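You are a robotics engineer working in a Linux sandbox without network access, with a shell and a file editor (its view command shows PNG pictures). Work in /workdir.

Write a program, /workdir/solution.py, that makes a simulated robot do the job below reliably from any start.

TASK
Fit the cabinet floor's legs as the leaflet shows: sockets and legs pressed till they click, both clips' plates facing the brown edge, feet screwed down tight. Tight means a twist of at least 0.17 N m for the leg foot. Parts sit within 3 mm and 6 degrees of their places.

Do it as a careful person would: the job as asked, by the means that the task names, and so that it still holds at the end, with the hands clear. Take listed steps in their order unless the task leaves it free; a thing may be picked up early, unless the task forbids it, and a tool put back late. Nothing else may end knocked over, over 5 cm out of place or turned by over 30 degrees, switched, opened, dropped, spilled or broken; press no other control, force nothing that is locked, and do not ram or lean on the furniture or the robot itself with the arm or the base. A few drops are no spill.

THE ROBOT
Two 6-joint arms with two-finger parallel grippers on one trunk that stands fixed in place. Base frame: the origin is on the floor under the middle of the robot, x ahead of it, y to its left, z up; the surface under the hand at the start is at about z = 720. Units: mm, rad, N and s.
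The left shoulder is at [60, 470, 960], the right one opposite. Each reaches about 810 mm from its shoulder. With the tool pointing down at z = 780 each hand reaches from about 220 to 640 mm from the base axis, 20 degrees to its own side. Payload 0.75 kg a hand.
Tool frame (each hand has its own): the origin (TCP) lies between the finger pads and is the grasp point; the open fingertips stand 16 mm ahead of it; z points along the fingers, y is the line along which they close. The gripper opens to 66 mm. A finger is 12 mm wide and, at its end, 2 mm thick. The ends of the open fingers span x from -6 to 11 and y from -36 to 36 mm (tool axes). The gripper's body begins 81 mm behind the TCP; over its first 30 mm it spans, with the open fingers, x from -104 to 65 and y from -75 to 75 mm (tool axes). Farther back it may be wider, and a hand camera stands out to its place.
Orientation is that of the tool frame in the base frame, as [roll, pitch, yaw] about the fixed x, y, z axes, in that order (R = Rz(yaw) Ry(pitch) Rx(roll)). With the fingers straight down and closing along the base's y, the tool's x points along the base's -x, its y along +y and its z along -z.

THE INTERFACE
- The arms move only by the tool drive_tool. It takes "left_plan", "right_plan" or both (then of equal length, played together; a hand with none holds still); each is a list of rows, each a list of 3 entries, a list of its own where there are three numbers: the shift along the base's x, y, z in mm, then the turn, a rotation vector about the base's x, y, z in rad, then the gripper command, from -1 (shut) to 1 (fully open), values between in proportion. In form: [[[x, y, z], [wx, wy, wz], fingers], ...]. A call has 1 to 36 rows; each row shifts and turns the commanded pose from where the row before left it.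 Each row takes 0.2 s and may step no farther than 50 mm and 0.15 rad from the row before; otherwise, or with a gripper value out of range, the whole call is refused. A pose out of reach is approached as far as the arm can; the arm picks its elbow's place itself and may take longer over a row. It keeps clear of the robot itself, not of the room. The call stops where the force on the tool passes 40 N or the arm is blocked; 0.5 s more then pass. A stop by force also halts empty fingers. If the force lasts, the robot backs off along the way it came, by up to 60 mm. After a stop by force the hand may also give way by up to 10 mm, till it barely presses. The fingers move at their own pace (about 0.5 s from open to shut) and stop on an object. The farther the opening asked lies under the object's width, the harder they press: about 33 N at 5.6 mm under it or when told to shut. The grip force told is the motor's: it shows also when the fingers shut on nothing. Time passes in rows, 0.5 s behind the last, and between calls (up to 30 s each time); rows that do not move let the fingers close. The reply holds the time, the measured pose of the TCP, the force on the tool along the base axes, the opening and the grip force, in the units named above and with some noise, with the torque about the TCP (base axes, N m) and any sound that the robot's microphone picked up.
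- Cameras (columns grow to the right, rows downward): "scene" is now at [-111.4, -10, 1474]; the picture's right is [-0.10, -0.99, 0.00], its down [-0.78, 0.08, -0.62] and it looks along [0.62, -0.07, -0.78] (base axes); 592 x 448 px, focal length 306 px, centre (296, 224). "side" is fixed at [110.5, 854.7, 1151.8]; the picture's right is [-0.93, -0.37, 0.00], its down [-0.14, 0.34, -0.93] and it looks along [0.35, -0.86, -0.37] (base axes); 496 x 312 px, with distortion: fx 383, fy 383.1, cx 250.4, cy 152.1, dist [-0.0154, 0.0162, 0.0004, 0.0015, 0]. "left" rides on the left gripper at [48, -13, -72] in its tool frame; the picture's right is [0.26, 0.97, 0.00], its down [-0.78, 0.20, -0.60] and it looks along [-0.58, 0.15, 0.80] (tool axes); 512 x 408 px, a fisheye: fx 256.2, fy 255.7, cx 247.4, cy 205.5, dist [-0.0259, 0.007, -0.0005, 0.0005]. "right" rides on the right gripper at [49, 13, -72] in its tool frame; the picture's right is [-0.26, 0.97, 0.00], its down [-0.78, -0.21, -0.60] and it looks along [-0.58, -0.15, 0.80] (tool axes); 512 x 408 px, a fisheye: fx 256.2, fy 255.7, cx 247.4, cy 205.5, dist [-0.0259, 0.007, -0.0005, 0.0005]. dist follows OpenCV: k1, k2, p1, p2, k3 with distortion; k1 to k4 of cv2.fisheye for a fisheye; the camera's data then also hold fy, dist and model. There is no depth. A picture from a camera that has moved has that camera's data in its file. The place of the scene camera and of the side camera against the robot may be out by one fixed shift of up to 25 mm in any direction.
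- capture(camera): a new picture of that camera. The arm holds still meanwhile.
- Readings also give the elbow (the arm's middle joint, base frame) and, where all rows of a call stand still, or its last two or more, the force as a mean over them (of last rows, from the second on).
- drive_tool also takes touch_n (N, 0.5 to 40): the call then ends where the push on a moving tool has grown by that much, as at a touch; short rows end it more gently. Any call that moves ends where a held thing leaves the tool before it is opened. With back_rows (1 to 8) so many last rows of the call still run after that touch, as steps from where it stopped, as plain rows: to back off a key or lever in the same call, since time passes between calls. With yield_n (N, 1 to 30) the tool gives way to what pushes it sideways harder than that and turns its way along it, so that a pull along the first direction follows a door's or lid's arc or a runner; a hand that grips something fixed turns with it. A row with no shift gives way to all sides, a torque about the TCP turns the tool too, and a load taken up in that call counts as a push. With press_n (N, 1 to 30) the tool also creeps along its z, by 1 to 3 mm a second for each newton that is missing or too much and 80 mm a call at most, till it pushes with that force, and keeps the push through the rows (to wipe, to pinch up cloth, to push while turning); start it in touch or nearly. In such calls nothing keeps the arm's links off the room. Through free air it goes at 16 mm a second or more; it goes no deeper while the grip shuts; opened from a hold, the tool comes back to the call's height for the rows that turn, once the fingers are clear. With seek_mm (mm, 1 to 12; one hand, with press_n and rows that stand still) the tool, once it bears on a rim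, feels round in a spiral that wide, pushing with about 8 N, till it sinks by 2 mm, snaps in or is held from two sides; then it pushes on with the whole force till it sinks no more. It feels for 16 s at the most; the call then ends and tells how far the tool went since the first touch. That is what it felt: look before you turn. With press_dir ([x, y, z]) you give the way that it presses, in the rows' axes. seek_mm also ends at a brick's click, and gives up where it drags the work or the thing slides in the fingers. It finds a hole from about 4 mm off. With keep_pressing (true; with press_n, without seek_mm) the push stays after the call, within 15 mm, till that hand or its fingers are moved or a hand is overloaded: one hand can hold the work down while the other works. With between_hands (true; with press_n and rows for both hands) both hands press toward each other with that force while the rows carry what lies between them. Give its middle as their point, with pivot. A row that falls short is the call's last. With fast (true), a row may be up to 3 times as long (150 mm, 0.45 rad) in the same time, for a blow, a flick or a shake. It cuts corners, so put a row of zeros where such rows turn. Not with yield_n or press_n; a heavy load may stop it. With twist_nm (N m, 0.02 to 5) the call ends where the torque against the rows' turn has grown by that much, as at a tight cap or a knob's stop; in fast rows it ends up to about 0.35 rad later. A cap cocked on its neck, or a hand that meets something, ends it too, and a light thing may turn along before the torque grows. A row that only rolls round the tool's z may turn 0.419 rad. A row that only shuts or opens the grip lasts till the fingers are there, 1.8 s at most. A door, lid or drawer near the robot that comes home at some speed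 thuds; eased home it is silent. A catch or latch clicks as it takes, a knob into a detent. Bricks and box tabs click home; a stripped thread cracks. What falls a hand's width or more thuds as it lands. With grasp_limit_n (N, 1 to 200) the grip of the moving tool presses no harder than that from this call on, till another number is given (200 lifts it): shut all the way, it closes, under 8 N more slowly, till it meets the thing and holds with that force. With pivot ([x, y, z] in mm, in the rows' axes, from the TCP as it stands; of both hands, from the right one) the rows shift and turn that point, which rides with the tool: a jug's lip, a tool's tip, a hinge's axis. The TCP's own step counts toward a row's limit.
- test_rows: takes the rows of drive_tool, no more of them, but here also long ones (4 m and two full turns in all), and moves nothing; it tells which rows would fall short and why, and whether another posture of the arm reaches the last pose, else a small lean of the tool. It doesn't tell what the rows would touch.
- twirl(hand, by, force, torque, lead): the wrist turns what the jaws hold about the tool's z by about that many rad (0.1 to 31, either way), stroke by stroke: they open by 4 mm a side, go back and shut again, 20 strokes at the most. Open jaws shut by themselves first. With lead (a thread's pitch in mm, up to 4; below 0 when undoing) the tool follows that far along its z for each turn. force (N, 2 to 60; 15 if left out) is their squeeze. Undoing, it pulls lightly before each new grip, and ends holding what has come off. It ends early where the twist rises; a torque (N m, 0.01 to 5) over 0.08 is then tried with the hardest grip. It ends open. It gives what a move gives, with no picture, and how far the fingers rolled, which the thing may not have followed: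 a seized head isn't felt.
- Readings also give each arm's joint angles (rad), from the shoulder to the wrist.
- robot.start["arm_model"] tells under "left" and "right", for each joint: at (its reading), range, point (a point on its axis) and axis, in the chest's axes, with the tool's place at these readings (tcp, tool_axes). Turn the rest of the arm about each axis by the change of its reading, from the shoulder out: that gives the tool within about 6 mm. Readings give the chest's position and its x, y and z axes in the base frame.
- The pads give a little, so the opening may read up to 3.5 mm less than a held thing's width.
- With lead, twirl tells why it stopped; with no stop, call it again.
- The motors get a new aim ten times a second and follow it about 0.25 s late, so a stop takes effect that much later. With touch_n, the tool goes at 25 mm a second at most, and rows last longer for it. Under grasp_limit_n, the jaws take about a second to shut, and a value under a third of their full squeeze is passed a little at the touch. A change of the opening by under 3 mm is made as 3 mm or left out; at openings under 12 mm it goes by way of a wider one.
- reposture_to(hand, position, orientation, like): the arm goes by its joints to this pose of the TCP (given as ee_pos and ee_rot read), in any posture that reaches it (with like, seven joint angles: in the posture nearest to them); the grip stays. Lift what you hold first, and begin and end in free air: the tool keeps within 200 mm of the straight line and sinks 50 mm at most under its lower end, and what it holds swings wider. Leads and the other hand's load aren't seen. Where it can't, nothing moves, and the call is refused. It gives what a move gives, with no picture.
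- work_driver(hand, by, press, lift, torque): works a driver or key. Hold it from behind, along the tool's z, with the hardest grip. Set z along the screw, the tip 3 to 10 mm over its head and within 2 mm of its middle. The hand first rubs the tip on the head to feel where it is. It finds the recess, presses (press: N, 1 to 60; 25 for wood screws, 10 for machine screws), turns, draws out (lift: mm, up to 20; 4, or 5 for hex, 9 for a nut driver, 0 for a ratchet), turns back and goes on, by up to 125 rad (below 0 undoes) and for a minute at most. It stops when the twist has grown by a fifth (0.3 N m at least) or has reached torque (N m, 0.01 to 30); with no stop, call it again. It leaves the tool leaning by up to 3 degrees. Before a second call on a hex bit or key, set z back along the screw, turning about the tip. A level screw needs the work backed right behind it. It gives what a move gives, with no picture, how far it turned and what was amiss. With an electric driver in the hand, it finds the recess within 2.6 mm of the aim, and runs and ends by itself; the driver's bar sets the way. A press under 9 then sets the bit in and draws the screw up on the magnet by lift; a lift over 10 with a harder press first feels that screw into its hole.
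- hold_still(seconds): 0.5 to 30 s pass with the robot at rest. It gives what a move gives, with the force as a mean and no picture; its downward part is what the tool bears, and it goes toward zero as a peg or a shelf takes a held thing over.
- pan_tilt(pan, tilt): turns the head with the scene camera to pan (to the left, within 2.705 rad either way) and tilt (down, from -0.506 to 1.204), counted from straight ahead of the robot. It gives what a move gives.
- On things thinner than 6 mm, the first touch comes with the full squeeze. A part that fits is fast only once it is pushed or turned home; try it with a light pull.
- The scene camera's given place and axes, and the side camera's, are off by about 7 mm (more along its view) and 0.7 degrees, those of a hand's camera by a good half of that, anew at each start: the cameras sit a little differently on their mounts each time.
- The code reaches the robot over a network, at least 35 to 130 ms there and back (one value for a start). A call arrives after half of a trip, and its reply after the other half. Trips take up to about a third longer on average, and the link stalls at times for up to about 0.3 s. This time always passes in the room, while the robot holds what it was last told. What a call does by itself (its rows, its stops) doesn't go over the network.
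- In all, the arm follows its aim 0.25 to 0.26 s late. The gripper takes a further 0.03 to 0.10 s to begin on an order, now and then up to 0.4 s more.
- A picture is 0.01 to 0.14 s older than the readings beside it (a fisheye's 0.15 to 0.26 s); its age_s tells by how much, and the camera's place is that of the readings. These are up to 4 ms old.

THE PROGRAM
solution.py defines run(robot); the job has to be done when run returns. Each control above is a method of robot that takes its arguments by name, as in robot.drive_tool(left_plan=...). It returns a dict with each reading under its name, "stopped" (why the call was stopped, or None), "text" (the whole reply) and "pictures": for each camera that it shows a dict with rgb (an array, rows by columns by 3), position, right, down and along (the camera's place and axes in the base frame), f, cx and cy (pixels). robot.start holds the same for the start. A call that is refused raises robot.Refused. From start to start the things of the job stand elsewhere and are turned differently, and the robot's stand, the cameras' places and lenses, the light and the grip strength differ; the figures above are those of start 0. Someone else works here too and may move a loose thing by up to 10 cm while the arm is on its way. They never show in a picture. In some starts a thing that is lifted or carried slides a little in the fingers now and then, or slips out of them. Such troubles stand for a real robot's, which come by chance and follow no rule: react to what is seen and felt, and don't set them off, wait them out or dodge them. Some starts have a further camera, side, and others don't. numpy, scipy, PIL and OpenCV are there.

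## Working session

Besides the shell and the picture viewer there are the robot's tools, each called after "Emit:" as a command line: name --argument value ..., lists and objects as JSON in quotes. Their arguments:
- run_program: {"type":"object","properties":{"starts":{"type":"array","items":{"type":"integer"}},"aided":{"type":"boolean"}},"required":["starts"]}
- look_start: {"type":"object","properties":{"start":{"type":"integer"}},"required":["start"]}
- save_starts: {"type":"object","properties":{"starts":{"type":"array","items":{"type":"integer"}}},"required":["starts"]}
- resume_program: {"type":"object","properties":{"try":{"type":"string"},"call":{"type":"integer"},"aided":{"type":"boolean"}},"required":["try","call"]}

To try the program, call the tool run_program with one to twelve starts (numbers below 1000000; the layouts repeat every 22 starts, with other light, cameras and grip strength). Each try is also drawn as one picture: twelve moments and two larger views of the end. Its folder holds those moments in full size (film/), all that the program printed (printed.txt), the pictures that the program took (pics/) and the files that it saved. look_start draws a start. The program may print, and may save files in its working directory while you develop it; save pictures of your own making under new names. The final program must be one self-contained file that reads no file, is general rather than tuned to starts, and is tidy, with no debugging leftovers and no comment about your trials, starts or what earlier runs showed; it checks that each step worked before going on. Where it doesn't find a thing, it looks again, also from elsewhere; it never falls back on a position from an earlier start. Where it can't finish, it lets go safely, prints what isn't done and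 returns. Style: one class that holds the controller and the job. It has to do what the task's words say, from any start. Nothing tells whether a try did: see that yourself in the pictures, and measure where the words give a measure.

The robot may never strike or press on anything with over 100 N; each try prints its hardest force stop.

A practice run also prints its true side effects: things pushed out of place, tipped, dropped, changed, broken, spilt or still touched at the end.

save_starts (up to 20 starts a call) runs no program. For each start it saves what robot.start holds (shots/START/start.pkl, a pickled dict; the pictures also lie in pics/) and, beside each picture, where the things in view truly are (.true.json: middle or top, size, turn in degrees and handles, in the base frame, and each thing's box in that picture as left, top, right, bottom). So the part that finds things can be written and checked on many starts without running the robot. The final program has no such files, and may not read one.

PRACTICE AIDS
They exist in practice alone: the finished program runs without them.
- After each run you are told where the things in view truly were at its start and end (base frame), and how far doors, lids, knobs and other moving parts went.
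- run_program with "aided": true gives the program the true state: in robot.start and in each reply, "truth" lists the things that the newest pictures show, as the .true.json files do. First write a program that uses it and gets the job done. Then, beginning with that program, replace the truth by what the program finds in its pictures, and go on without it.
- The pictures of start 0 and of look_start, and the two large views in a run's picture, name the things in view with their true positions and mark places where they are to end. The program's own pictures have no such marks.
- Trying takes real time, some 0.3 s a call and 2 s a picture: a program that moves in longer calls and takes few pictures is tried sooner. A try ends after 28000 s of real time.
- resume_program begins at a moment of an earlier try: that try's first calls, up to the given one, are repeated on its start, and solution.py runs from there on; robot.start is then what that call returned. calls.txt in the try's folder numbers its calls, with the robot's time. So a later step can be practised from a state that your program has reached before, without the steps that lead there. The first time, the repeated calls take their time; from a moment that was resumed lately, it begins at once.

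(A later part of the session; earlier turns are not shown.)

```bash
cd /workdir; cat src/f_plan.py; cat dev/xtra.py dev/wrap.py dev/mk.sh dev/full.py dev/r3.py dev/r2.py
```

```text
    # ------------------------------------------------------------ planning

    def effort(self, arm, T, rise):
        """The cost of working at tool poses, from which the hand must also be able to back away and to rise."""
        backed, raised = T @ pose(-STAND_OFF * Z), shifted(T, rise * Z)
        lean, slant = np.arccos(np.clip(-T[..., 2, 2], -1, 1)), np.abs(T[..., 2, 1])
        cost = self.strain(arm, T) + (self.strain(arm, backed) + self.strain(arm, raised)) / 2
        return np.where((lean < 72 * DEG) & (slant < 0.72), cost + (lean / (55 * DEG)) ** 4 + (slant / 0.4) ** 2 + 3 * (slant > 0.55), np.inf)

    def tightness(self, obstacles, poses, width):
        """The cost of going in along the fingers to each of some tool poses, and the opening to do it with."""
        costs, openings = [], np.minimum(width + np.array([18, 11]), FULL_OPENING)
        for opening, surcharge in zip(openings, (0, 0.5)):
            room = np.min([self.room(obstacles, poses @ pose(-back * Z), opening) for back in (0, 14, 32, STAND_OFF)], 0)
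            costs.append(np.where(room > -1.5, surcharge + 0.1 * np.maximum(4 - room, 0) ** 2, np.inf))
        return np.min(costs, 0), openings[np.argmin(costs, 0)]

    def holds(self, arm, part, wanted):
        """The holds that an arm can take on a loose part, of those wanted, or the one that it has on the part it holds."""
        if part is arm.held:
            return Record(T=inverse(part.T)[None], width=[part.width], firm=[part.firm], cost=np.zeros(1), opening=[0])
        grasps, obstacles = part.kind.grasps, self.obstacles(without=part)
        poses = part.T @ grasps.T
        cost, opening = np.where(wanted, grasps.cost + self.effort(arm, poses, 40), np.inf), np.zeros(len(poses))
        for miss in part.misses:
            cost += 3 * ((norm(poses[:, :3, 3] - miss[:3, 3]) < 20) & ((poses * miss)[:, :3, :3].sum((1, 2)) > 2.85))
        for width in set(grasps.width[np.isfinite(cost)]):
            chosen = np.isfinite(cost) & (grasps.width == width)
            surcharge, opening[chosen] = self.tightness(obstacles, poses[chosen], width)
            cost[chosen] += surcharge
        keep = np.isfinite(cost)
        return Record(T=grasps.T[keep], width=grasps.width[keep], firm=grasps.firm[keep], cost=cost[keep], opening=opening[keep])

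    def routes(self, arm, part, holds, goals, costs, limit=150):
        """Yields ways to bring a part to a goal, cheapest first. goals and costs have a row a goal and a column a hold."""
        obstacles, costs = self.obstacles(without=part), costs + holds.cost
        order = np.argsort(costs, axis=None)[:min(np.isfinite(costs).sum(), limit)]
        queue = [(costs.flat[k], k, False) for k in order]
        while queue:
            cost, k, checked = heapq.heappop(queue)
            row, column = np.unravel_index(k, costs.shape)
            if checked:
                yield Record(cost=cost, arm=arm, part=part, grasp=holds.T[column], width=holds.width[column],
                             firm=holds.firm[column], opening=holds.opening[column], goal=goals[row, column], row=row)
                continue
            cost += self.tightness(obstacles, (goals[row, column] @ holds.T[column])[None], holds.width[column])[0][0]
            if np.isfinite(cost):
                heapq.heappush(queue, (cost, k, True))

    def fitting_costs(self, place, grasps, any_spin=False):
        """The poses in which a part fits a place, and the cost of setting it there with each of some grasps."""
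        kind = place.kind
        goals = np.array([self.floor @ place.local @ spun(spin * DEG) for spin in (FINE_ROUND if any_spin else kind.fits)])
        goals = np.repeat(goals[:, None], len(grasps), 1)
        return goals, self.effort(place.arm, goals @ grasps, kind.entry + 15)

    def plan_fitting(self, part, place):
        """The best way to take a part straight to its place, or None."""
        middle, any_spin = apply(self.floor, place.local[:3, 3]), part.kind is SOCKET and not part.known
        if any(other is not part and norm(other.T[:2, 3] - middle[:2]) < 45 for other in self.loose):
            return None
        if part.kind is LEG and part.known < SURE and part.looks >= 2:
            return None
        grasps = part.kind.grasps
        holds = self.holds(place.arm, part, grasps.firm & np.isfinite(self.fitting_costs(place, grasps.T, any_spin)[1].min(0)))
        if not any(holds.firm):
            return None
        goals, costs = self.fitting_costs(place, holds.T, any_spin)
        if any_spin:
            costs = costs + 2 * np.isinf(costs).mean(0) + 0.3 * np.isin(FINE_ROUND, SOCKET.fits, invert=True)[:, None]
        return next(self.routes(place.arm, part, holds, goals, costs), None)

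    def plan_put(self, arm, part, place):
        """The best way to lay a part on the floor so that it can then be fitted, or at least lies better; or None."""
        kind, holds = part.kind, self.holds(arm, part, True)
        if not len(holds.T):
            return None
        others = [other.T[:2, 3] for other in self.loose if other is not part]
        others += [apply(self.floor, other.local[:3, 3])[:2] for other in self.places if other.filled]
        spots = [spot for spot in apply(self.floor, SPARE_SPOTS) if all(norm(spot[:2] - other) > 80 for other in others)]
        tilt_now = angle_between((self.tool(arm) @ part.T if part is arm.held else part.T)[:3, 2], Z)
        level = np.array([spun(np.pi / 2 - heading_of(T[:, 1])) for T in holds.T])
        best = None
        for put, rest in kind.puts:
            any_spin = kind is SOCKET and (put > 0 or not part.known)
            onward = kind.grasps.cost + self.fitting_costs(place, kind.grasps.T, any_spin)[1].min(0)
            usable = np.isfinite(onward) & kind.grasps.firm
            bases = np.array([pose(spot) @ spun(heading * DEG) for spot in spots for heading in FINE_ROUND]).reshape(-1, 4, 4)
            lying = bases @ resting(kind.skin, turn(rest * DEG * Y))
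            onward = (self.effort(place.arm, lying[:, None] @ kind.grasps.T[usable], 40) + onward[usable]).min(1, initial=np.inf)
            onward = np.minimum(onward, 15 + rest / 20 if rest * DEG < tilt_now - 25 * DEG else np.inf)
            lying, bases, onward = (values[np.isfinite(onward)] for values in (lying, bases, onward))
            spins = [level, level @ spun(np.pi)] if put else [level * 0 + np.eye(4)]
            goals = np.concatenate([(bases @ resting(kind.skin, turn(put * DEG * Y)))[:, None] @ spin for spin in spins])
            costs = self.effort(arm, goals @ holds.T, 40) + np.tile(onward, len(spins))[:, None] + (put - rest) / 30
            tried = set()
            for route in self.routes(arm, part, holds, goals, costs, 400):
                row = route.row % len(bases)
                if best and route.cost >= best.cost or len(tried) >= 8:
                    break
                if row not in tried and (onward[row] >= 15 or self.could_fit(part, lying[row], not any_spin, place)):
                    best = route
                tried.add(row)
        return best

    def could_fit(self, part, T, known, place):
        """Whether a part could be taken straight to its place if it lay at T."""
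        loose, moved = self.loose, loose_part(part.kind, T, 1, known)
        self.loose = [other for other in loose if other is not part]
        route = self.plan_fitting(moved, place)
        self.loose = loose
        return route is not None

    def plan_next(self, place):
        """The best loose part for a place and the way to take it: straight there, or else by way of the floor."""
        parts = [part for part in self.loose if part.kind is place.kind]
        routes = [route for route in (self.plan_fitting(part, place) for part in parts) if route]
        if not routes or min(route.cost for route in routes) > 9:
            routes += filter(None, (self.plan_put(arm, part, place) for part in parts for arm in self.arms))
        return min(routes, key=lambda route: route.cost, default=None)

import sys,functools
VIEWS=[]; REAL=time.time()
def D(v): return np.asarray(v)*[1,1,1,57.3,57.3,57.3]
def pdesc(J,p):
    T=inverse(J.floor)@p.T
    return '%s(%.0f %.0f %.0f t%.0f h%.0f q%.1f k%.1f)'%(p.kind.name,*T[:3,3],angle_between(T[:3,2],Z)/DEG,heading_of(T[:,2] if abs(T[2,2])<.99 else T[:,0])/DEG,getattr(p,'quality',0),p.known)
def rdesc(J,r):
    if r is None: return None
    G=r.grasp; W=r.goal@G
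    return '%s cost %.1f %s lean %.0f%s op %.0f -> goal %s tilt %.0f tool head %.0f lean %.0f'%(r.arm.name,r.cost,'held' if r.part is r.arm.held else pdesc(J,r.part),angle_between(G[:3,2],-Z)/DEG,'' if G[2,0]<=1e-6 else 'hi',r.opening,np.round(apply(inverse(J.floor),r.goal[:3,3])),angle_between(r.goal[:3,2],Z)/DEG,heading_of(W[:,1])/DEG-90,angle_between(W[:3,2],-Z)/DEG)
def flat(o):
    if isinstance(o,Record):
        if any(o is k for k in KINDS): return ('K',o.name)
        return ('R',{k:flat(v) for k,v in vars(o).items()})
    if isinstance(o,list): return [flat(v) for v in o]
    return o
def unflat(o):
    if isinstance(o,tuple) and len(o)==2 and isinstance(o[0],str):
        return [k for k in KINDS if k.name==o[1]][0] if o[0]=='K' else Record(**{k:unflat(v) for k,v in o[1].items()})
    if isinstance(o,list): return [unflat(v) for v in o]
    return o
_fit=fit_pose; LAST=[None]; FITS=[]
def fit_pose(*a,**k): LAST[0]=_fit(*a,**k); FITS.append(LAST[0]); del FITS[:-40]; return LAST[0]
_pegs=sight_pegs
def sight_pegs(view,T):
    p=_pegs(view,T); say('  pegs spin %.1f doubt %.1f merit %.1f rival %.1f score %.2f'%(p.spin/DEG,p.doubt/DEG,p.merit,p.rival,p.fit.score),p.clear,np.round(p.fit.T[:3,3]-T[:3,3],1)); note(('socket',p.fit.T),('prior',T)); return p
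def note(*things):
    if VIEWS: VIEWS[-1][6].extend(things)
class Exp(LegFitter):
    depth=0
    def dump(s):
        pickle.dump(dict(floor=s.floor,leaflet=flat(s.leaflet),arms=flat(s.arms),places=[(p.filled,p.done) for p in s.places],loose=flat(s.loose),last_seen=s.last_seen),open('state%d.pkl'%(len(LOG)-1),'wb'))
        save(); pickle.dump((VIEWS,s.floor),open('views.pkl','wb'))
    def restore(s,d):
        s.floor=d['floor']; s.leaflet=unflat(d['leaflet']); s.loose=[Record(**{'looks':0,**vars(p),'misses':p.misses or []}) for p in unflat(d['loose'])]; s.last_seen=d['last_seen']
        for a,v in zip(s.arms,unflat(d['arms'])): vars(a).update(vars(v))
        for a in s.arms:
            if a.held: a.held=Record(**{'firm':True,'looks':0,'clicked':False,**vars(a.held)})
        for p,f in zip(s.places,d['places']): p.filled,p.done=f
        s.take_in(s.robot.start)
    def look(s,arm):
        v=LegFitter.look(s,arm); f=sys._getframe(1); names=[]
        while f and len(names)<2:
            if f.f_code.co_name not in names: names.append(f.f_code.co_name)
            f=f.f_back
        VIEWS.append((len(LOG)-1,arm.name,v.tool,v.T,arm.opening,'/'.join(names),[])); return v
    def set_up(s):
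        if 'STATES' in globals(): s.restore(min(STATES,key=lambda d:sum(norm(a.q-v.q) for a,v in zip(s.arms,unflat(d['arms']))))); return True
        ok=LegFitter.set_up(s); say('setup',ok,s.floor[:3,3],' '.join(pdesc(s,p) for p in s.loose)); return ok
    def advance(s,pl):
        s.dump(); say('== %s %d  real %.0f'%(pl.kind.name,pl.hole,time.time()-REAL),'held' if any(a.held for a in s.arms) else '')
        try: return LegFitter.advance(s,pl)
        except RuntimeError as e: say('SETBACK',e); raise
    def drive(s,arm,rows,**k):
        o=LegFitter.drive(s,arm,rows,**k)
        if o['stopped'] and 'torque grew' not in o['stopped'] or o.get('heard') not in (None,'snap'): say('  !!',arm.name,o['stopped'],o.get('heard'),arm.force)
        return o
    def take_stock(s,arm):
        old=[(p,p.T,p.kind) for p in s.loose]; v=LegFitter.take_stock(s,arm)
        ch=['-'+pdesc(s,p) for p,T,k in old if not s.is_loose(p)]+['+'+pdesc(s,p) for p in s.loose if not any(p is o[0] for o in old)]+['~'+pdesc(s,p) for p,T,k in old if s.is_loose(p) and (p.kind is not k or norm(p.T[:3,3]-T[:3,3])>6 or abs(p.T[:3,2]@T[:3,2])<.97)]
        note(*[(p.kind.name,p.T) for p in s.loose])
        if ch and hasattr(s,'began'): say('  stock',' '.join(ch))
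        return v
    def examine(s,part,attempt): say('  examine',pdesc(s,part),attempt); LegFitter.examine(s,part,attempt); say('  ->',pdesc(s,part))
    def search(s,*a,**k): say('  search'); LegFitter.search(s,*a,**k); say('  searched short',s.shortfall())
    def plan_next(s,pl):
        s.began=1; t=time.time(); r=LegFitter.plan_next(s,pl); say('  next %.1fs'%(time.time()-t),rdesc(s,r)); return r
    def put_down(s,r): say('  put',rdesc(s,r)); LegFitter.put_down(s,r)
    def pick(s,r):
        T=r.part.T; ok=LegFitter.pick(s,r); say('  pick',ok,'score %.2f'%LAST[0].score,D(difference(r.part.T,T)),r.arm.opening); return ok
    def check_hold(s,arm):
        T=arm.held.T; v=LegFitter.check_hold(s,arm); f=next((f for f in FITS if f.T is arm.held.T),LAST[0])
        say('  hold %.2f'%f.score,D(difference(arm.held.T,T))); note((arm.held.kind.name,v.tool@arm.held.T)); return v
    def locate_floor(s,v):
        F=s.floor; T=LegFitter.locate_floor(s,v); f=LAST[0]; c=v.tool[:3,3]*[1,1,0]+[0,0,750]
        say('  floor %.2f %d'%(f.score,f.count),apply(T@inverse(F),c)-c,rotvec(T@inverse(F))/DEG,'MOVED' if s.floor is not F else ''); note(('floor',T)); return T
    def insert(s,pl,spin):
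        W=s.floor@pl.local@spin@inverse(pl.arm.held.T); say('  insert head %.0f lean %.0f strain %.1f'%(heading_of(W[:,1])/DEG-90,angle_between(W[:3,2],-Z)/DEG,s.strain(pl.arm,W)))
        g=LegFitter.insert(s,pl,spin); say('  inserted',None if g is None else '%.1f'%(pl.kind.entry-s.height_over(pl.arm,g))); return g
    def settle(s,arm,goal,within=.8,tries=5):
        n=len(LOG); e=LegFitter.settle(s,arm,goal,within,tries)
        if within<.8: say('  settle %.1f in %d'%(e,len(LOG)-n))
        return e
    def align(s,pl,spin): s.seat=LegFitter.align(s,pl,spin); return s.seat
    def push(s,arm,axes,force):
        o=LegFitter.push(s,arm,axes,force); d=(s.tool(arm)@arm.held.T-s.seat)[:3,3]; say('  push',force,d,'F',arm.force,o.get('heard') or ''); return o
    def inspect(s,pl):
        d=LegFitter.inspect(s,pl); say('  inspect %.2f'%LAST[0].score,d,D(difference(LAST[0].T,s.floor@pl.local))); note((pl.kind.name,LAST[0].T)); return d
    def home_in(s,arm,goal,tip,*a,**k):
        n=len(LOG); LegFitter.home_in(s,arm,goal,tip,*a,**k); say('  home',len(LOG)-n,apply(s.tool(arm),tip)-apply(goal,tip),'%.1f'%(norm(difference(s.tool(arm),goal)[3:])/DEG)); s.homed=goal,tip
    def sink(s,arm,by,rows):
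        o=LegFitter.sink(s,arm,by,rows); goal,tip=s.homed; say('  sink',by,apply(s.tool(arm),tip)-apply(goal,tip)+2.5*Z,'F',arm.force); return o
    def feel_in(s,arm):
        LegFitter.feel_in(s,arm); goal,tip=s.homed; o=LOG[-1][2]; say('  seek',apply(s.tool(arm),tip)-apply(goal,tip)+2.5*Z,'F',arm.force,o.get('heard') or '',o.get('the %s tool went since the first touch'%arm.name))
    def orbit(s,arm,axis,hold,a,b,*x,**k):
        o=LegFitter.orbit(s,arm,axis,hold,a,b,*x,**k)
        if 'twist_nm' in k or 'step' in k:
            C=s.tool(arm)@inverse(hold); say('  stroke %.0f of %.0f lean %.0f'%(wrap(a-heading_of((inverse(axis)@C)[:,0])-1.5)/DEG+1.5/DEG,(a-b)/DEG,angle_between(hold[:3,2],-Z)/DEG),C[:3,3]-axis[:3,3],'tilt %.1f'%(angle_between(C[:3,2],axis[:3,2])/DEG),'F',arm.force,'Mz',o[arm.name+'_wrist_torque'][2],'op',arm.opening,'STOP' if o['stopped'] else '')
        return o
    def sight_foot(s,pl,foot):
        del FITS[:]; T,h=LegFitter.sight_foot(s,pl,foot); say('  foot height %.1f score %.2f'%(h,FITS[0].score),'shift',T[:3,3]-foot[:3,3]); note(('foot',T)); return T,h
    def sight_clip(s,pl):
        T,a=LegFitter.sight_clip(s,pl); say('  clip',None if a is None else '%.1f'%(a/DEG),T[:3,3],[ (t['centre'],t['yaw']) for t in s.robot.truth if ('clip' in t['name'] and norm(t['centre']-T[:3,3])<30) or 'floor' in t['name']]); note(('clip',T@spun(a or 0))); return T,a
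    def square_clip(s,pl): s.dump(); say('== square',pl.hole,'real %.0f'%(time.time()-REAL)); return LegFitter.square_clip(s,pl)
def run(robot):
    r=Proxy(robot); J=Exp(r)
    try: main(r,J)
    except Exception: traceback.print_exc(); say('CRASH',traceback.format_exc()[-600:])
    finally: J.dump()

import pickle,time,traceback
np.set_printoptions(precision=2, suppress=True, linewidth=170)
def say(*a):
    with open('out.txt','a') as f: print('[%d]'%(len(LOG)-1),*a,file=f)
LOG=[]
def _strip(o):
    o=dict(o)
    if o.get('pictures'): o['pictures']={c:{k:v for k,v in p.items() if k!='rgb'} for c,p in o['pictures'].items()}
    return o
class Proxy:
    def __init__(s,r): s.r=r; s.start=r.start; s.Refused=r.Refused; LOG.append(('start',{},_strip(r.start))); s.truth=r.start.get('truth',[])
    def __getattr__(s,name):
        def f(**kw):
            o=getattr(s.r,name)(**kw); LOG.append((name,kw,_strip(o)))
            if o.get('truth'): s.truth=o['truth']
            return o
        return f
def save(): pickle.dump(LOG,open('log.pkl','wb'))
def true_pose(t):
    return np.array(t['centre'],float)
def near(r,name,p): return min((t for t in r.truth if t['name']==name),key=lambda t:norm(np.array(t['centre'])[:2]-p[:2]))
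def brief(t): return '%s %s yaw %g tilt %g z %s'%(t['name'],t['centre'],t['yaw'],t['tilt'],t['foot_top_z'])
#!/bin/bash
# mk.sh experiment.py [state.pkl ...]
cd /workdir
cat src/[a-z]_*.py dev/wrap.py dev/xtra.py dev/$1 > solution.py
shift
if [ -n "$1" ]; then python3 -c "
import sys
print('STATES=[pickle.loads(b) for b in %r]'%[open(f,'rb').read() for f in sys.argv[1:]])" "$@" >> solution.py; fi
python3 -m py_compile solution.py
def main(r,J):
    J.run()
import pickle,sys,numpy as np
L=pickle.load(open(f'/workdir/runs/{sys.argv[1]}/log.pkl','rb')); a,b=int(sys.argv[2]),int(sys.argv[3]); last=None
for i,(n,k,o) in enumerate(L):
    if not a<=i<=b or not o.get('truth') or 'time_s' not in o: continue
    tr=o['truth']; fl=[t for t in tr if t['name']=='cabinet floor']
    s=(str(fl[0]['centre'][:2])+' %g'%fl[0]['yaw'] if fl else '')+' | '+' | '.join('%s y%g t%g'%(t['centre'],t['yaw'],t['tilt']) for t in tr if any(w in t['name'] for w in sys.argv[4].split(',')))
    if s!=last: print(i,o['time_s'],s.replace('.0',''))
    last=s
PARTS='abc'
exec(open('/workdir/dev/lib.py').read())
run=sys.argv[1]; ids=[int(a) for a in sys.argv[2].split(',')]
half=int(sys.argv[3]) if len(sys.argv)>3 else 0
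V,F=views_of(run); K={k.name:k for k in KINDS}; ims=[]
for v in V:
    if v.i not in ids: continue
    fits=[]; t=''
    for n,T in v.notes:
        if n in K: f=fit_pose([v],K[n],T,[1e-3]*3+[1e-5]*3,(2,)); fits.append(f); t+=' %s %.2f'%(n,f.score) if f.count else ''
        elif n=='floor': fits.append(fit_pose([v],floor_shape(),T,[1e-3]*3+[1e-5]*3,(2,)))
    v.rgb=255*(v.rgb/255)**.7
    if half:
        c=project(v,min((T for n,T in v.notes if n in K),key=lambda T:norm(T[:3,3]-v.tool[:3,3]))[:3,3]).astype(int); sc=max(1,round(210/half))
        ims.append(label(draw(v,fits,(c[0]-half,c[1]-half,c[0]+half,c[1]+half),sc),'%d %s%s'%(v.i,v.tag.split('/')[0],t[:30])))
    else: ims.append(label(draw(v,fits,None,1),'%d %s%s'%(v.i,v.tag.split('/')[0],t[:40])))
sheet(ims,3)
```

```bash
cd /workdir; awk -F'[][]' '$2>=630 && $2<=725' runs/024_start8/out.txt | cut -c1-220
```

```text
[630]   floor 0.84 324 [0.93 1.42 0.25] [ 0.27  0.2  -0.12] 
[630]   foot height 1.3 score 0.78 shift [-0.61  0.53  0.17]
[632]   home 2 [ 0.21 -0.49 -0.19] 0.2
[635]   stroke 177 of 180 lean 0 [ 0.08  0.86 -1.89] tilt 0.7 F [-1.2 -1.1 10.1] Mz 0.29 op 48.6 
[638]   floor 0.83 328 [1.17 1.44 0.53] [ 0.19  0.22 -0.03] 
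[638]   foot height -0.0 score 0.80 shift [ 1.13 -0.15  0.38]
[643]   home 5 [ 0.43  0.06 -0.01] 0.3
[645]   stroke 3 of 180 lean 1 [ 0.03 -0.1  -0.01] tilt 0.1 F [-0.6 -0.1  1.1] Mz -0.23 op 48.6 STOP
[648]   floor 0.82 309 [0.85 1.22 0.36] [ 0.22  0.29 -0.13] 
[648]   foot height -0.4 score 0.78 shift [-0.99 -0.38 -0.46]
[653]   home 5 [ 0.34 -0.35  0.32] 0.1
[655]   stroke 2 of 180 lean 0 [-0.22  0.14 -0.01] tilt 0.1 F [ 0.3  0.  -0.3] Mz 0.03 op 48.3 STOP
[658]   floor 0.82 309 [0.85 1.22 0.45] [ 0.2   0.32 -0.06] 
[658]   foot height -0.5 score 0.77 shift [-0.09  0.2   0.  ]
[660] == foot 2  real 2389 
[660]   next 0.7s left cost 0.1 foot(-61 391 -2 t7 h0 q2.1 k0.0) lean 20 op 66 -> goal [ 68. 140.  81.] tilt 0 tool head -15 lean 20
[667]   pick True score 0.75 [ 2.29 -1.85  1.12 -3.86 -3.97  0.19] 48.3
[667] == foot 2  real 2409 held
[667]   insert head -15 lean 20 strain 0.0
[670]   hold 0.66 [-0.61  0.18  1.17  0.52 -3.04 -0.16]
[670]   floor 0.77 193 [ 0.9   2.05 -1.69] [-0.4  -0.35 -0.34] MOVED
[672]   hold 0.75 [ 0.04  0.06 -0.09  0.12 -0.06 -0.04]
[672]   floor 0.75 162 [-0.03 -0.14 -1.23] [-0.41 -0.06 -0.04] 
[679]   home 7 [ 0.56 -0.44  1.2 ] 0.3
[680]   sink 7 [ 1.5  -1.11 -0.15] F [-0.6  0.5  3.4]
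[681]   sink 3 [ 2.34 -0.35 -2.64] F [-0.6  1.7  9. ]
[681]   inserted 2.6
[681] == foot 2  real 2468 held
[686]   floor 0.76 156 [ 1.68 -1.27 -0.66] [0.05 0.32 0.47] MOVED
[686]   foot height 11.5 score 0.68 shift [ 2.67 -0.98  0.47]
[688]   home 2 [ 0.08 -0.18  0.26] 0.4
[691]   stroke 150 of 150 lean 25 [-0.64 -1.08 -1.57] tilt 0.3 F [-4.3  1.  -3.3] Mz 0.08 op 48.6 
[695]   floor 0.76 159 [ 0.44 -0.99 -0.51] [ 0.18 -0.25 -0.3 ] 
[695]   foot height 10.2 score 0.77 shift [-1.05 -1.71  0.11]
[700]   home 5 [ 0.56 -1.06  8.25] 0.8
[703]   stroke 150 of 150 lean 25 [-0.62  1.58 -1.14] tilt 1.4 F [-6.6  4.9 -3.1] Mz 0.02 op 48.3 
[707]   floor 0.73 160 [-1.41  0.86 -0.93] [1.12 1.11 1.16] MOVED
[707]   foot height 9.8 score 0.76 shift [0.59 0.35 0.45]
[710]   !! left stopped in row 3 (left hand): the force on the tool passed its limit at 49 N (the readings are from after the stop); the commanded pose is now the measured one None [-5.9  7.3  2. ]
[712]   !! left stopped in row 3 (left hand): the force on the tool passed its limit at 48 N (the readings are from after the stop); the commanded pose is now the measured one None [-6.4  7.2  1.3]
[712]   home 5 [ 4.08 -5.96 33.74] 6.2
[713] SETBACK the foot is not where it should be
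[715] == foot 2  real 2624 
[715]   search
[717]   stock +foot(38 -105 13 t179 h-180 q0.2 k0.0)
[717]   examine foot(38 -105 13 t179 h-180 q0.2 k0.0) 0
[720]   stock -foot(38 -105 13 t179 h-180 q0.2 k0.0)
[720]   -> foot(38 -105 13 t179 h-180 q0.2 k0.0)
[723]   stock +foot(111 36 -1 t45 h30 q0.1 k0.0)
[723]   examine foot(111 36 -1 t45 h30 q0.1 k0.0) 0
```

```bash
cd /workdir; awk -F'[][]' '$2>=490 && $2<=600' runs/024_start20/out.txt | cut -c1-220
```

```text
[495]   pick True score 0.51 [-1.32  1.81  2.57  1.34  0.4   0.59] 38.6
[495] == clip 0  real 1630 held
[495]   insert head -0 lean 0 strain 0.0
[498]   hold 0.65 [-0.64  0.15  2.18 -0.47 -1.78  0.18]
[498]   floor 0.88 190 [-0.34  1.86  0.75] [-0.08  0.11 -0.08] 
[503]   home 5 [ 0.02  0.02 -0.36] 0.2
[504]   sink 7 [ 0.31  0.37 -4.22] F [ 1.1 -0.9  0.1]
[504]   inserted 4.2
[511] == square 0 real 1687
[513]   floor 0.76 340 [ 0.48  0.18 -0.13] [-0.18 -0.01 -0.3 ] 
[513]   clip 0.2 [440.85 177.95 780.92] [([435.0, 181.0, 782.0], -90.0), ([505.0, 41.0, 741.0], -89.0)]
[513] == foot 3  real 1691 
[513]   next 0.6s right cost 0.2 foot(-44 -424 -1 t5 h-0 q2.2 k0.0) lean 30 op 66 -> goal [  68. -140.   81.] tilt 0 tool head 60 lean 30
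[522]   pick True score 0.85 [-0.64  1.34 -1.29 -2.38 -4.58 -0.02] 48.0
[522] == foot 3  real 1708 held
[522]   insert head 60 lean 30 strain 0.0
[525]   hold 0.72 [ 0.48 -0.1  -0.42  0.36 -0.93 -0.2 ]
[525]   floor 0.73 146 [-1.11  0.96 -0.64] [ 0.31  0.   -0.09] 
[528]   home 3 [ 0.5   0.06 -1.02] 0.2
[529]   sink 7 [2.01 1.14 1.33] F [1.3 0.1 6.5]
[530]   sink 3 [2.47 1.67 1.12] F [ 0.  -1.4  6.4]
[531]   push 0 [ 2.54  0.06 17.52] F [-3.1 -2.4  0.3] 
[533]   hold 0.75 [-0.19  0.    0.17 -0.23 -2.29  0.12]
[533]   floor 0.65 158 [-3.45 -0.2  -1.13] [-0.23  1.12 -0.6 ] 
[535]   hold 0.74 [-0.    0.01 -0.03 -0.01 -0.05  0.  ]
[535]   floor 0.63 142 [-2.66 -0.5  -3.1 ] [ 0.68  0.19 -0.47] 
[537]   hold 0.77 [ 0.04 -0.02 -0.07  0.07  0.05 -0.04]
[537]   floor 0.75 146 [-3.65 -0.72  0.07] [-0.23  0.59 -0.92] MOVED
[539]   hold 0.76 [ 0.01  0.01 -0.   -0.09  0.06  0.04]
[539]   floor 0.72 135 [ 0.24  0.21 -0.76] [0.02 0.36 0.18] 
[545]   home 6 [ 0.55 -0.46  0.98] 0.0
[546]   sink 7 [-0.31  0.21 -2.62] F [-1.9 -1.4  3.7]
[546]   inserted 2.6
[546] == foot 3  real 1799 held
[551]   floor 0.72 344 [-0.13  0.13 -1.22] [-0.02  0.65  0.1 ] 
[551]   foot height 11.8 score 0.60 shift [1.   0.63 0.24]
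[552]   home 1 [-0.52  0.15 -1.39] 0.3
[554]   stroke 130 of 130 lean 35 [-0.76  0.66 -0.44] tilt 0.2 F [-5.  -4.6 -1.6] Mz 0.1 op 48.1 
[557]   floor 0.68 353 [ 0.55  0.41 -1.62] [-0.    0.83  0.18] 
[557]   foot height 10.9 score 0.61 shift [ 0.99  0.47 -0.16]
[562]   home 5 [0.17 0.02 1.06] 0.3
[564]   stroke 129 of 130 lean 36 [-0.87 -0.22 -0.13] tilt 0.1 F [-2.8 -4.   3. ] Mz 0.09 op 48.6 
[567]   floor 0.66 354 [ 0.81  0.69 -1.57] [-0.01  1.11  0.26] 
[567]   foot height 10.5 score 0.65 shift [ 0.62 -0.39  0.73]
[572]   home 5 [-0.33 -0.16 -0.08] 0.2
[574]   stroke 130 of 130 lean 35 [ 0.53 -0.39 -0.85] tilt 0.9 F [-0.2  1.1  1.7] Mz -0.03 op 47.9 
[577]   floor 0.22 400 [ 0. -0.  0.] [0. 0. 0.] 
[577]   foot height 7.9 score 0.16 shift [-1.05 -0.28  0.  ]
[580]   !! right stopped in row 13 (right hand): the force on the tool passed its limit at 42 N (the readings are from after the stop); the commanded pose is now the measured one None [4.8 1.  5.5]
[582]   !! right stopped in row 13 (right hand): the force on the tool passed its limit at 42 N (the readings are from after the stop); the commanded pose is now the measured one None [ 1.5 -0.5  4.2]
[582]   home 5 [-0.35  1.11 17.85] 1.5
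[583] SETBACK the foot is not where it should be
[585] == foot 3  real 2052 
[585]   search
[591]   stock +foot(93 -47 17 t47 h-99 q0.3 k0.0)
[591]   examine foot(93 -47 17 t47 h-99 q0.3 k0.0) 0
[593]   stock -foot(93 -47 17 t47 h-99 q0.3 k0.0) +foot(237 -277 -14 t48 h127 q0.8 k0.0)
[593]   -> foot(93 -47 17 t47 h-99 q0.3 k0.0)
[593]   examine foot(237 -277 -14 t48 h127 q0.8 k0.0) 1
[595]   stock -foot(237 -277 -14 t48 h127 q0.8 k0.0)
[595]   -> foot(237 -277 -14 t48 h127 q0.8 k0.0)
```

```bash
cd /workdir; python3 dev/r3.py 024_start8 665 725 foot | cut -c1-260; echo; python3 dev/r3.py 024_start20 520 600 foot | cut -c1-260
```

```text
665 1654.9 [459, -60] -91 | [407, 330, 748] y-177 t3 | [530, -202, 831] y180 t1 | [394, -200, 831] y179 t0 | [695, -328, 735] y-109 t180
667 1658.1 [459, -60] -91 | [408, 329, 788] y-177 t3 | [530, -202, 831] y180 t1 | [394, -200, 831] y179 t0 | [695, -328, 735] y-109 t180
668 1663.3 [459, -60] -91 | [532, 77, 870] y48 t3 | [530, -202, 831] y180 t1 | [394, -200, 831] y179 t0 | [695, -328, 735] y-109 t180
669 1664.7 [459, -60] -91 | [535, 79, 852] y48 t3 | [530, -202, 831] y180 t1 | [394, -200, 831] y179 t0 | [695, -328, 735] y-109 t180
671 1666.1 [459, -60] -91 | [531, 80, 851] y47 t1 | [530, -202, 831] y180 t1 | [394, -200, 831] y179 t0 | [695, -328, 735] y-109 t180
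673 1669.8 [459, -60] -91 | [532, 80, 845] y47 t0 | [530, -202, 831] y180 t1 | [394, -200, 831] y179 t0 | [695, -328, 735] y-109 t180
674 1673.2 [459, -60] -91 | [533, 79, 848] y47 t1 | [530, -202, 831] y180 t1 | [394, -200, 831] y179 t0 | [695, -328, 735] y-109 t180
675 1676.6 [459, -60] -91 | [533, 81, 847] y48 t1 | [530, -202, 831] y180 t1 | [394, -200, 831] y179 t0 | [695, -328, 735] y-109 t180
676 1680.0 [459, -60] -91 | [532, 80, 847] y47 t0 | [530, -202, 831] y180 t1 | [394, -200, 831] y179 t0 | [695, -328, 735] y-109 t180
677 1683.3 [459, -60] -91 | [534, 80, 846] y47 t0 | [530, -202, 831] y180 t1 | [394, -200, 831] y179 t0 | [695, -328, 735] y-109 t180
678 1686.7 [459, -60] -91 | [532, 81, 844] y47 t1 | [530, -202, 831] y180 t1 | [394, -200, 831] y179 t0 | [695, -328, 735] y-109 t180
679 1690.1 [459, -60] -91 | [534, 80, 848] y48 t1 | [530, -202, 831] y180 t1 | [394, -200, 831] y179 t0 | [695, -328, 735] y-109 t180
680 1692.3 [459, -60] -91 | [534, 79, 844] y48 t1 | [530, -202, 831] y180 t1 | [394, -200, 831] y179 t0 | [695, -328, 735] y-109 t180
681 1693.6 [459, -60] -91 | [535, 80, 842] y48 t1 | [530, -202, 831] y180 t1 | [394, -200, 831] y179 t0 | [695, -328, 735] y-109 t180
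682 1694.8 [459, -60] -91 | [534, 80, 842] y48 t1 | [530, -202, 831] y180 t1 | [394, -200, 831] y179 t0 | [695, -328, 735] y-109 t180
689 1709.4 [459, -60] -91 | [535, 80, 842] y47 t1 | [530, -202, 831] y180 t1 | [394, -200, 831] y179 t0 | [695, -328, 735] y-109 t180
690 1717.2 [459, -60] -91 | [533, 79, 841] y-97 t0 | [530, -202, 831] y179 t1 | [394, -200, 831] y179 t0 | [695, -328, 735] y-109 t180
691 1718.2 [459, -60] -91 | [533, 79, 841] y-103 t0 | [530, -202, 831] y179 t1 | [394, -200, 831] y179 t0 | [695, -328, 735] y-109 t180
702 1755.0 [457, -59] -90 | [532, 80, 840] y108 t1 | [530, -201, 831] y180 t1 | [394, -200, 831] y180 t0 | [695, -328, 735] y-109 t180
705 1764.7 [457, -59] -90 | [534, 79, 840] y108 t2 | [530, -201, 831] y180 t1 | [394, -200, 831] y180 t0 | [695, -328, 735] y-109 t180
708 1769.4 [463, -63] -92 | [533, 93, 843] y107 t12 | [532, -206, 831] y178 t0 | [396, -201, 831] y178 t0 | [695, -328, 735] y-109 t180
709 1772.8 [463, -63] -92 | [533, 92, 843] y106 t11 | [532, -206, 831] y178 t0 | [396, -201, 831] y178 t0 | [695, -328, 735] y-109 t180
710 1774.1 [463, -63] -92 | [534, 90, 842] y103 t10 | [532, -206, 831] y178 t0 | [396, -201, 831] y178 t0 | [695, -328, 735] y-109 t180
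711 1775.6 [463, -63] -92 | [533, 88, 842] y100 t9 | [532, -206, 831] y178 t0 | [396, -201, 831] y178 t0 | [695, -328, 735] y-109 t180
712 1776.7 [463, -63] -92 | [536, 87, 842] y98 t8 | [532, -206, 831] y178 t0 | [396, -201, 831] y178 t0 | [695, -328, 735] y-109 t180
713 1779.7 [463, -63] -92 | [537, 86, 841] y98 t7 | [532, -206, 831] y178 t0 | [396, -201, 831] y178 t0 | [695, -328, 735] y-109 t180
714 1781.2 [463, -63] -92 | [541, 81, 841] y98 t4 | [532, -206, 831] y178 t0 | [396, -201, 831] y178 t0 | [695, -328, 735] y-109 t180
718 1791.0  | [541, 81, 841] y98 t4 | [532, -206, 831] y178 t0 | [396, -201, 831] y178 t0 | [695, -328, 735] y-109 t180
719 1796.3 [463, -63] -92 | [541, 81, 841] y98 t4 | [532, -206, 831] y178 t0 | [396, -201, 831] y178 t0 | [695, -328, 735] y-109 t180
721 1801.2  | [541, 81, 841] y98 t4 | [532, -206, 831] y178 t0 | [396, -201, 831] y178 t0 | [695, -328, 735] y-109 t180
722 1806.0 [463, -63] -92 | [541, 81, 841] y98 t4 | [532, -206, 831] y178 t0 | [396, -201, 831] y178 t0 | [695, -328, 735] y-109 t180
724 1810.7  | [541, 81, 841] y98 t4 | [532, -206, 831] y178 t0 | [396, -201, 831] y178 t0 | [695, -328, 735] y-109 t180
725 1817.9 [463, -63] -92 | [541, 81, 841] y98 t4 | [532, -206, 831] y178 t0 | [396, -201, 831] y178 t0 | [695, -328, 735] y-109 t180

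520 1175.4 [505, 41] -89 | [451, 478, 747] y-4 t0 | [468, -384, 747] y-26 t0 | [535, 535, 735] y-53 t0 | [657, -476, 735] y-113 t180
521 1176.8 [505, 41] -89 | [451, 478, 747] y-4 t0 | [469, -382, 748] y-25 t0 | [535, 535, 735] y-53 t0 | [657, -476, 735] y-113 t180
522 1178.6 [505, 41] -89 | [451, 478, 747] y-4 t0 | [468, -383, 787] y-25 t0 | [535, 535, 735] y-53 t0 | [657, -476, 735] y-113 t180
523 1184.3 [505, 41] -89 | [451, 478, 747] y-4 t0 | [580, -100, 872] y81 t1 | [535, 535, 735] y-53 t0 | [657, -476, 735] y-113 t180
524 1185.7 [505, 41] -89 | [451, 478, 747] y-4 t0 | [580, -101, 854] y81 t1 | [535, 535, 735] y-53 t0 | [657, -476, 735] y-113 t180
526 1189.4 [505, 41] -89 | [451, 478, 747] y-4 t0 | [579, -101, 842] y81 t1 | [535, 535, 735] y-53 t0 | [657, -476, 735] y-113 t180
527 1192.8 [504, 40] -90 | [451, 478, 747] y-4 t0 | [580, -99, 850] y81 t2 | [535, 535, 735] y-53 t0 | [657, -476, 735] y-113 t180
528 1196.1 [504, 40] -90 | [451, 478, 747] y-4 t0 | [580, -100, 846] y81 t2 | [535, 535, 735] y-53 t0 | [657, -476, 735] y-113 t180
529 1198.3 [504, 40] -90 | [451, 478, 747] y-4 t0 | [581, -99, 846] y80 t3 | [535, 535, 735] y-53 t0 | [657, -476, 735] y-113 t180
530 1199.7 [504, 40] -90 | [451, 478, 747] y-4 t0 | [582, -98, 846] y80 t3 | [535, 535, 735] y-53 t0 | [657, -476, 735] y-113 t180
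531 1201.2 [504, 40] -90 | [451, 478, 747] y-4 t0 | [582, -99, 848] y81 t2 | [535, 535, 735] y-53 t0 | [657, -476, 735] y-113 t180
532 1202.4 [504, 40] -90 | [451, 478, 747] y-4 t0 | [580, -101, 849] y81 t2 | [535, 535, 735] y-53 t0 | [657, -476, 735] y-113 t180
534 1203.9 [504, 40] -90 | [451, 478, 747] y-4 t0 | [579, -101, 853] y80 t1 | [535, 535, 735] y-53 t0 | [657, -476, 735] y-113 t180
536 1205.4 [504, 40] -90 | [451, 478, 747] y-4 t0 | [578, -101, 843] y80 t1 | [535, 535, 735] y-53 t0 | [657, -476, 735] y-113 t180
538 1206.9 [504, 40] -90 | [451, 478, 747] y-4 t0 | [577, -103, 851] y80 t1 | [535, 535, 735] y-53 t0 | [657, -476, 735] y-113 t180
540 1210.6 [504, 40] -90 | [451, 478, 747] y-4 t0 | [578, -100, 853] y80 t1 | [535, 535, 735] y-53 t0 | [657, -476, 735] y-113 t180
541 1213.9 [504, 40] -90 | [451, 478, 747] y-4 t0 | [576, -101, 846] y80 t1 | [535, 535, 735] y-53 t0 | [657, -476, 735] y-113 t180
542 1217.3 [504, 40] -90 | [451, 478, 747] y-4 t0 | [578, -101, 845] y80 t1 | [535, 535, 735] y-53 t0 | [657, -476, 735] y-113 t180
543 1220.7 [504, 40] -90 | [451, 478, 747] y-4 t0 | [577, -99, 847] y80 t1 | [535, 535, 735] y-53 t0 | [657, -476, 735] y-113 t180
544 1224.0 [504, 40] -90 | [451, 478, 747] y-4 t0 | [578, -101, 847] y80 t1 | [535, 535, 735] y-53 t0 | [657, -476, 735] y-113 t180
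545 1227.4 [504, 40] -90 | [451, 478, 747] y-4 t0 | [578, -101, 848] y80 t1 | [535, 535, 735] y-53 t0 | [657, -476, 735] y-113 t180
546 1229.6 [503, 40] -90 | [451, 478, 747] y-4 t0 | [577, -101, 842] y80 t1 | [535, 535, 735] y-53 t0 | [657, -476, 735] y-113 t180
553 1241.3 [503, 40] -90 | [451, 478, 747] y-4 t0 | [576, -101, 842] y80 t0 | [535, 535, 735] y-53 t0 | [657, -476, 735] y-113 t180
554 1248.9 [503, 40] -90 | [451, 478, 747] y-4 t0 | [578, -100, 841] y-50 t1 | [535, 535, 735] y-53 t0 | [657, -476, 735] y-113 t180
563 1275.9 [503, 40] -90 | [451, 478, 747] y-4 t0 | [577, -100, 841] y-50 t1 | [535, 535, 735] y-53 t0 | [657, -476, 735] y-113 t180
564 1283.5 [503, 40] -90 | [451, 478, 747] y-4 t0 | [578, -101, 840] y-179 t1 | [535, 535, 735] y-53 t0 | [657, -476, 735] y-113 t180
573 1310.6 [503, 40] -90 | [451, 478, 747] y-4 t0 | [577, -101, 840] y-179 t1 | [535, 535, 735] y-53 t0 | [657, -476, 735] y-113 t180
574 1318.2 [503, 40] -90 | [451, 478, 747] y-4 t0 | [580, -100, 839] y52 t2 | [535, 535, 735] y-53 t0 | [657, -476, 735] y-113 t180
575 1319.2 [503, 40] -90 | [451, 478, 747] y-4 t0 | [579, -100, 839] y52 t2 | [535, 535, 735] y-53 t0 | [657, -476, 735] y-113 t180
576 1327.0 [503, 40] -90 | [451, 478, 747] y-4 t0 | [577, -100, 839] y52 t1 | [535, 535, 735] y-53 t0 | [657, -476, 735] y-113 t180
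578 1330.8 [503, 40] -90 | [451, 478, 747] y-4 t0 | [575, -99, 838] y36 t1 | [535, 535, 735] y-53 t0 | [657, -476, 735] y-113 t180
579 1334.1 [503, 40] -90 | [451, 478, 747] y-4 t0 | [572, -101, 839] y39 t2 | [535, 535, 735] y-53 t0 | [657, -476, 735] y-113 t180
580 1337.1 [503, 40] -90 | [451, 478, 747] y-4 t0 | [572, -101, 839] y40 t3 | [535, 535, 735] y-53 t0 | [657, -476, 735] y-113 t180
581 1340.5 [503, 40] -90 | [451, 478, 747] y-4 t0 | [567, -104, 840] y46 t6 | [535, 535, 735] y-53 t0 | [657, -476, 735] y-113 t180
582 1343.6 [503, 40] -90 | [451, 478, 747] y-4 t0 | [569, -101, 840] y45 t4 | [535, 535, 735] y-53 t0 | [657, -476, 735] y-113 t180
583 1346.4 [503, 40] -90 | [451, 478, 747] y-4 t0 | [579, -99, 839] y45 t2 | [535, 535, 735] y-53 t0 | [657, -476, 735] y-113 t180
584 1347.5 [503, 40] -90 | [451, 478, 747] y-4 t0 | [575, -99, 839] y45 t1 | [535, 535, 735] y-53 t0 | [657, -476, 735] y-113 t180
594 1367.8 [503, 40] -90 | [451, 478, 747] y-4 t0 | [578, -106, 839] y17 t3 | [535, 535, 735] y-53 t0 | [657, -476, 735] y-113 t180
596 1373.0  | [451, 478, 747] y-4 t0 | [578, -106, 839] y17 t3 | [535, 535, 735] y-53 t0 | [657, -476, 735] y-113 t180
597 1377.5 [503, 40] -90 | [451, 478, 747] y-4 t0 | [578, -106, 839] y17 t3 | [535, 535, 735] y-53 t0 | [657, -476, 735] y-113 t180
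599 1380.7  | [451, 478, 747] y-4 t0 | [578, -106, 839] y17 t3 | [535, 535, 735] y-53 t0 | [657, -476, 735] y-113 t180
```

```bash
cd /workdir; python3 dev/r2.py 024_start8 670,672,686,695,707 90 && cp tmp/a.png tmp/b.png; python3 dev/r2.py 024_start20 525,539,551,557,567,577 90
```

```text
(no output)
```

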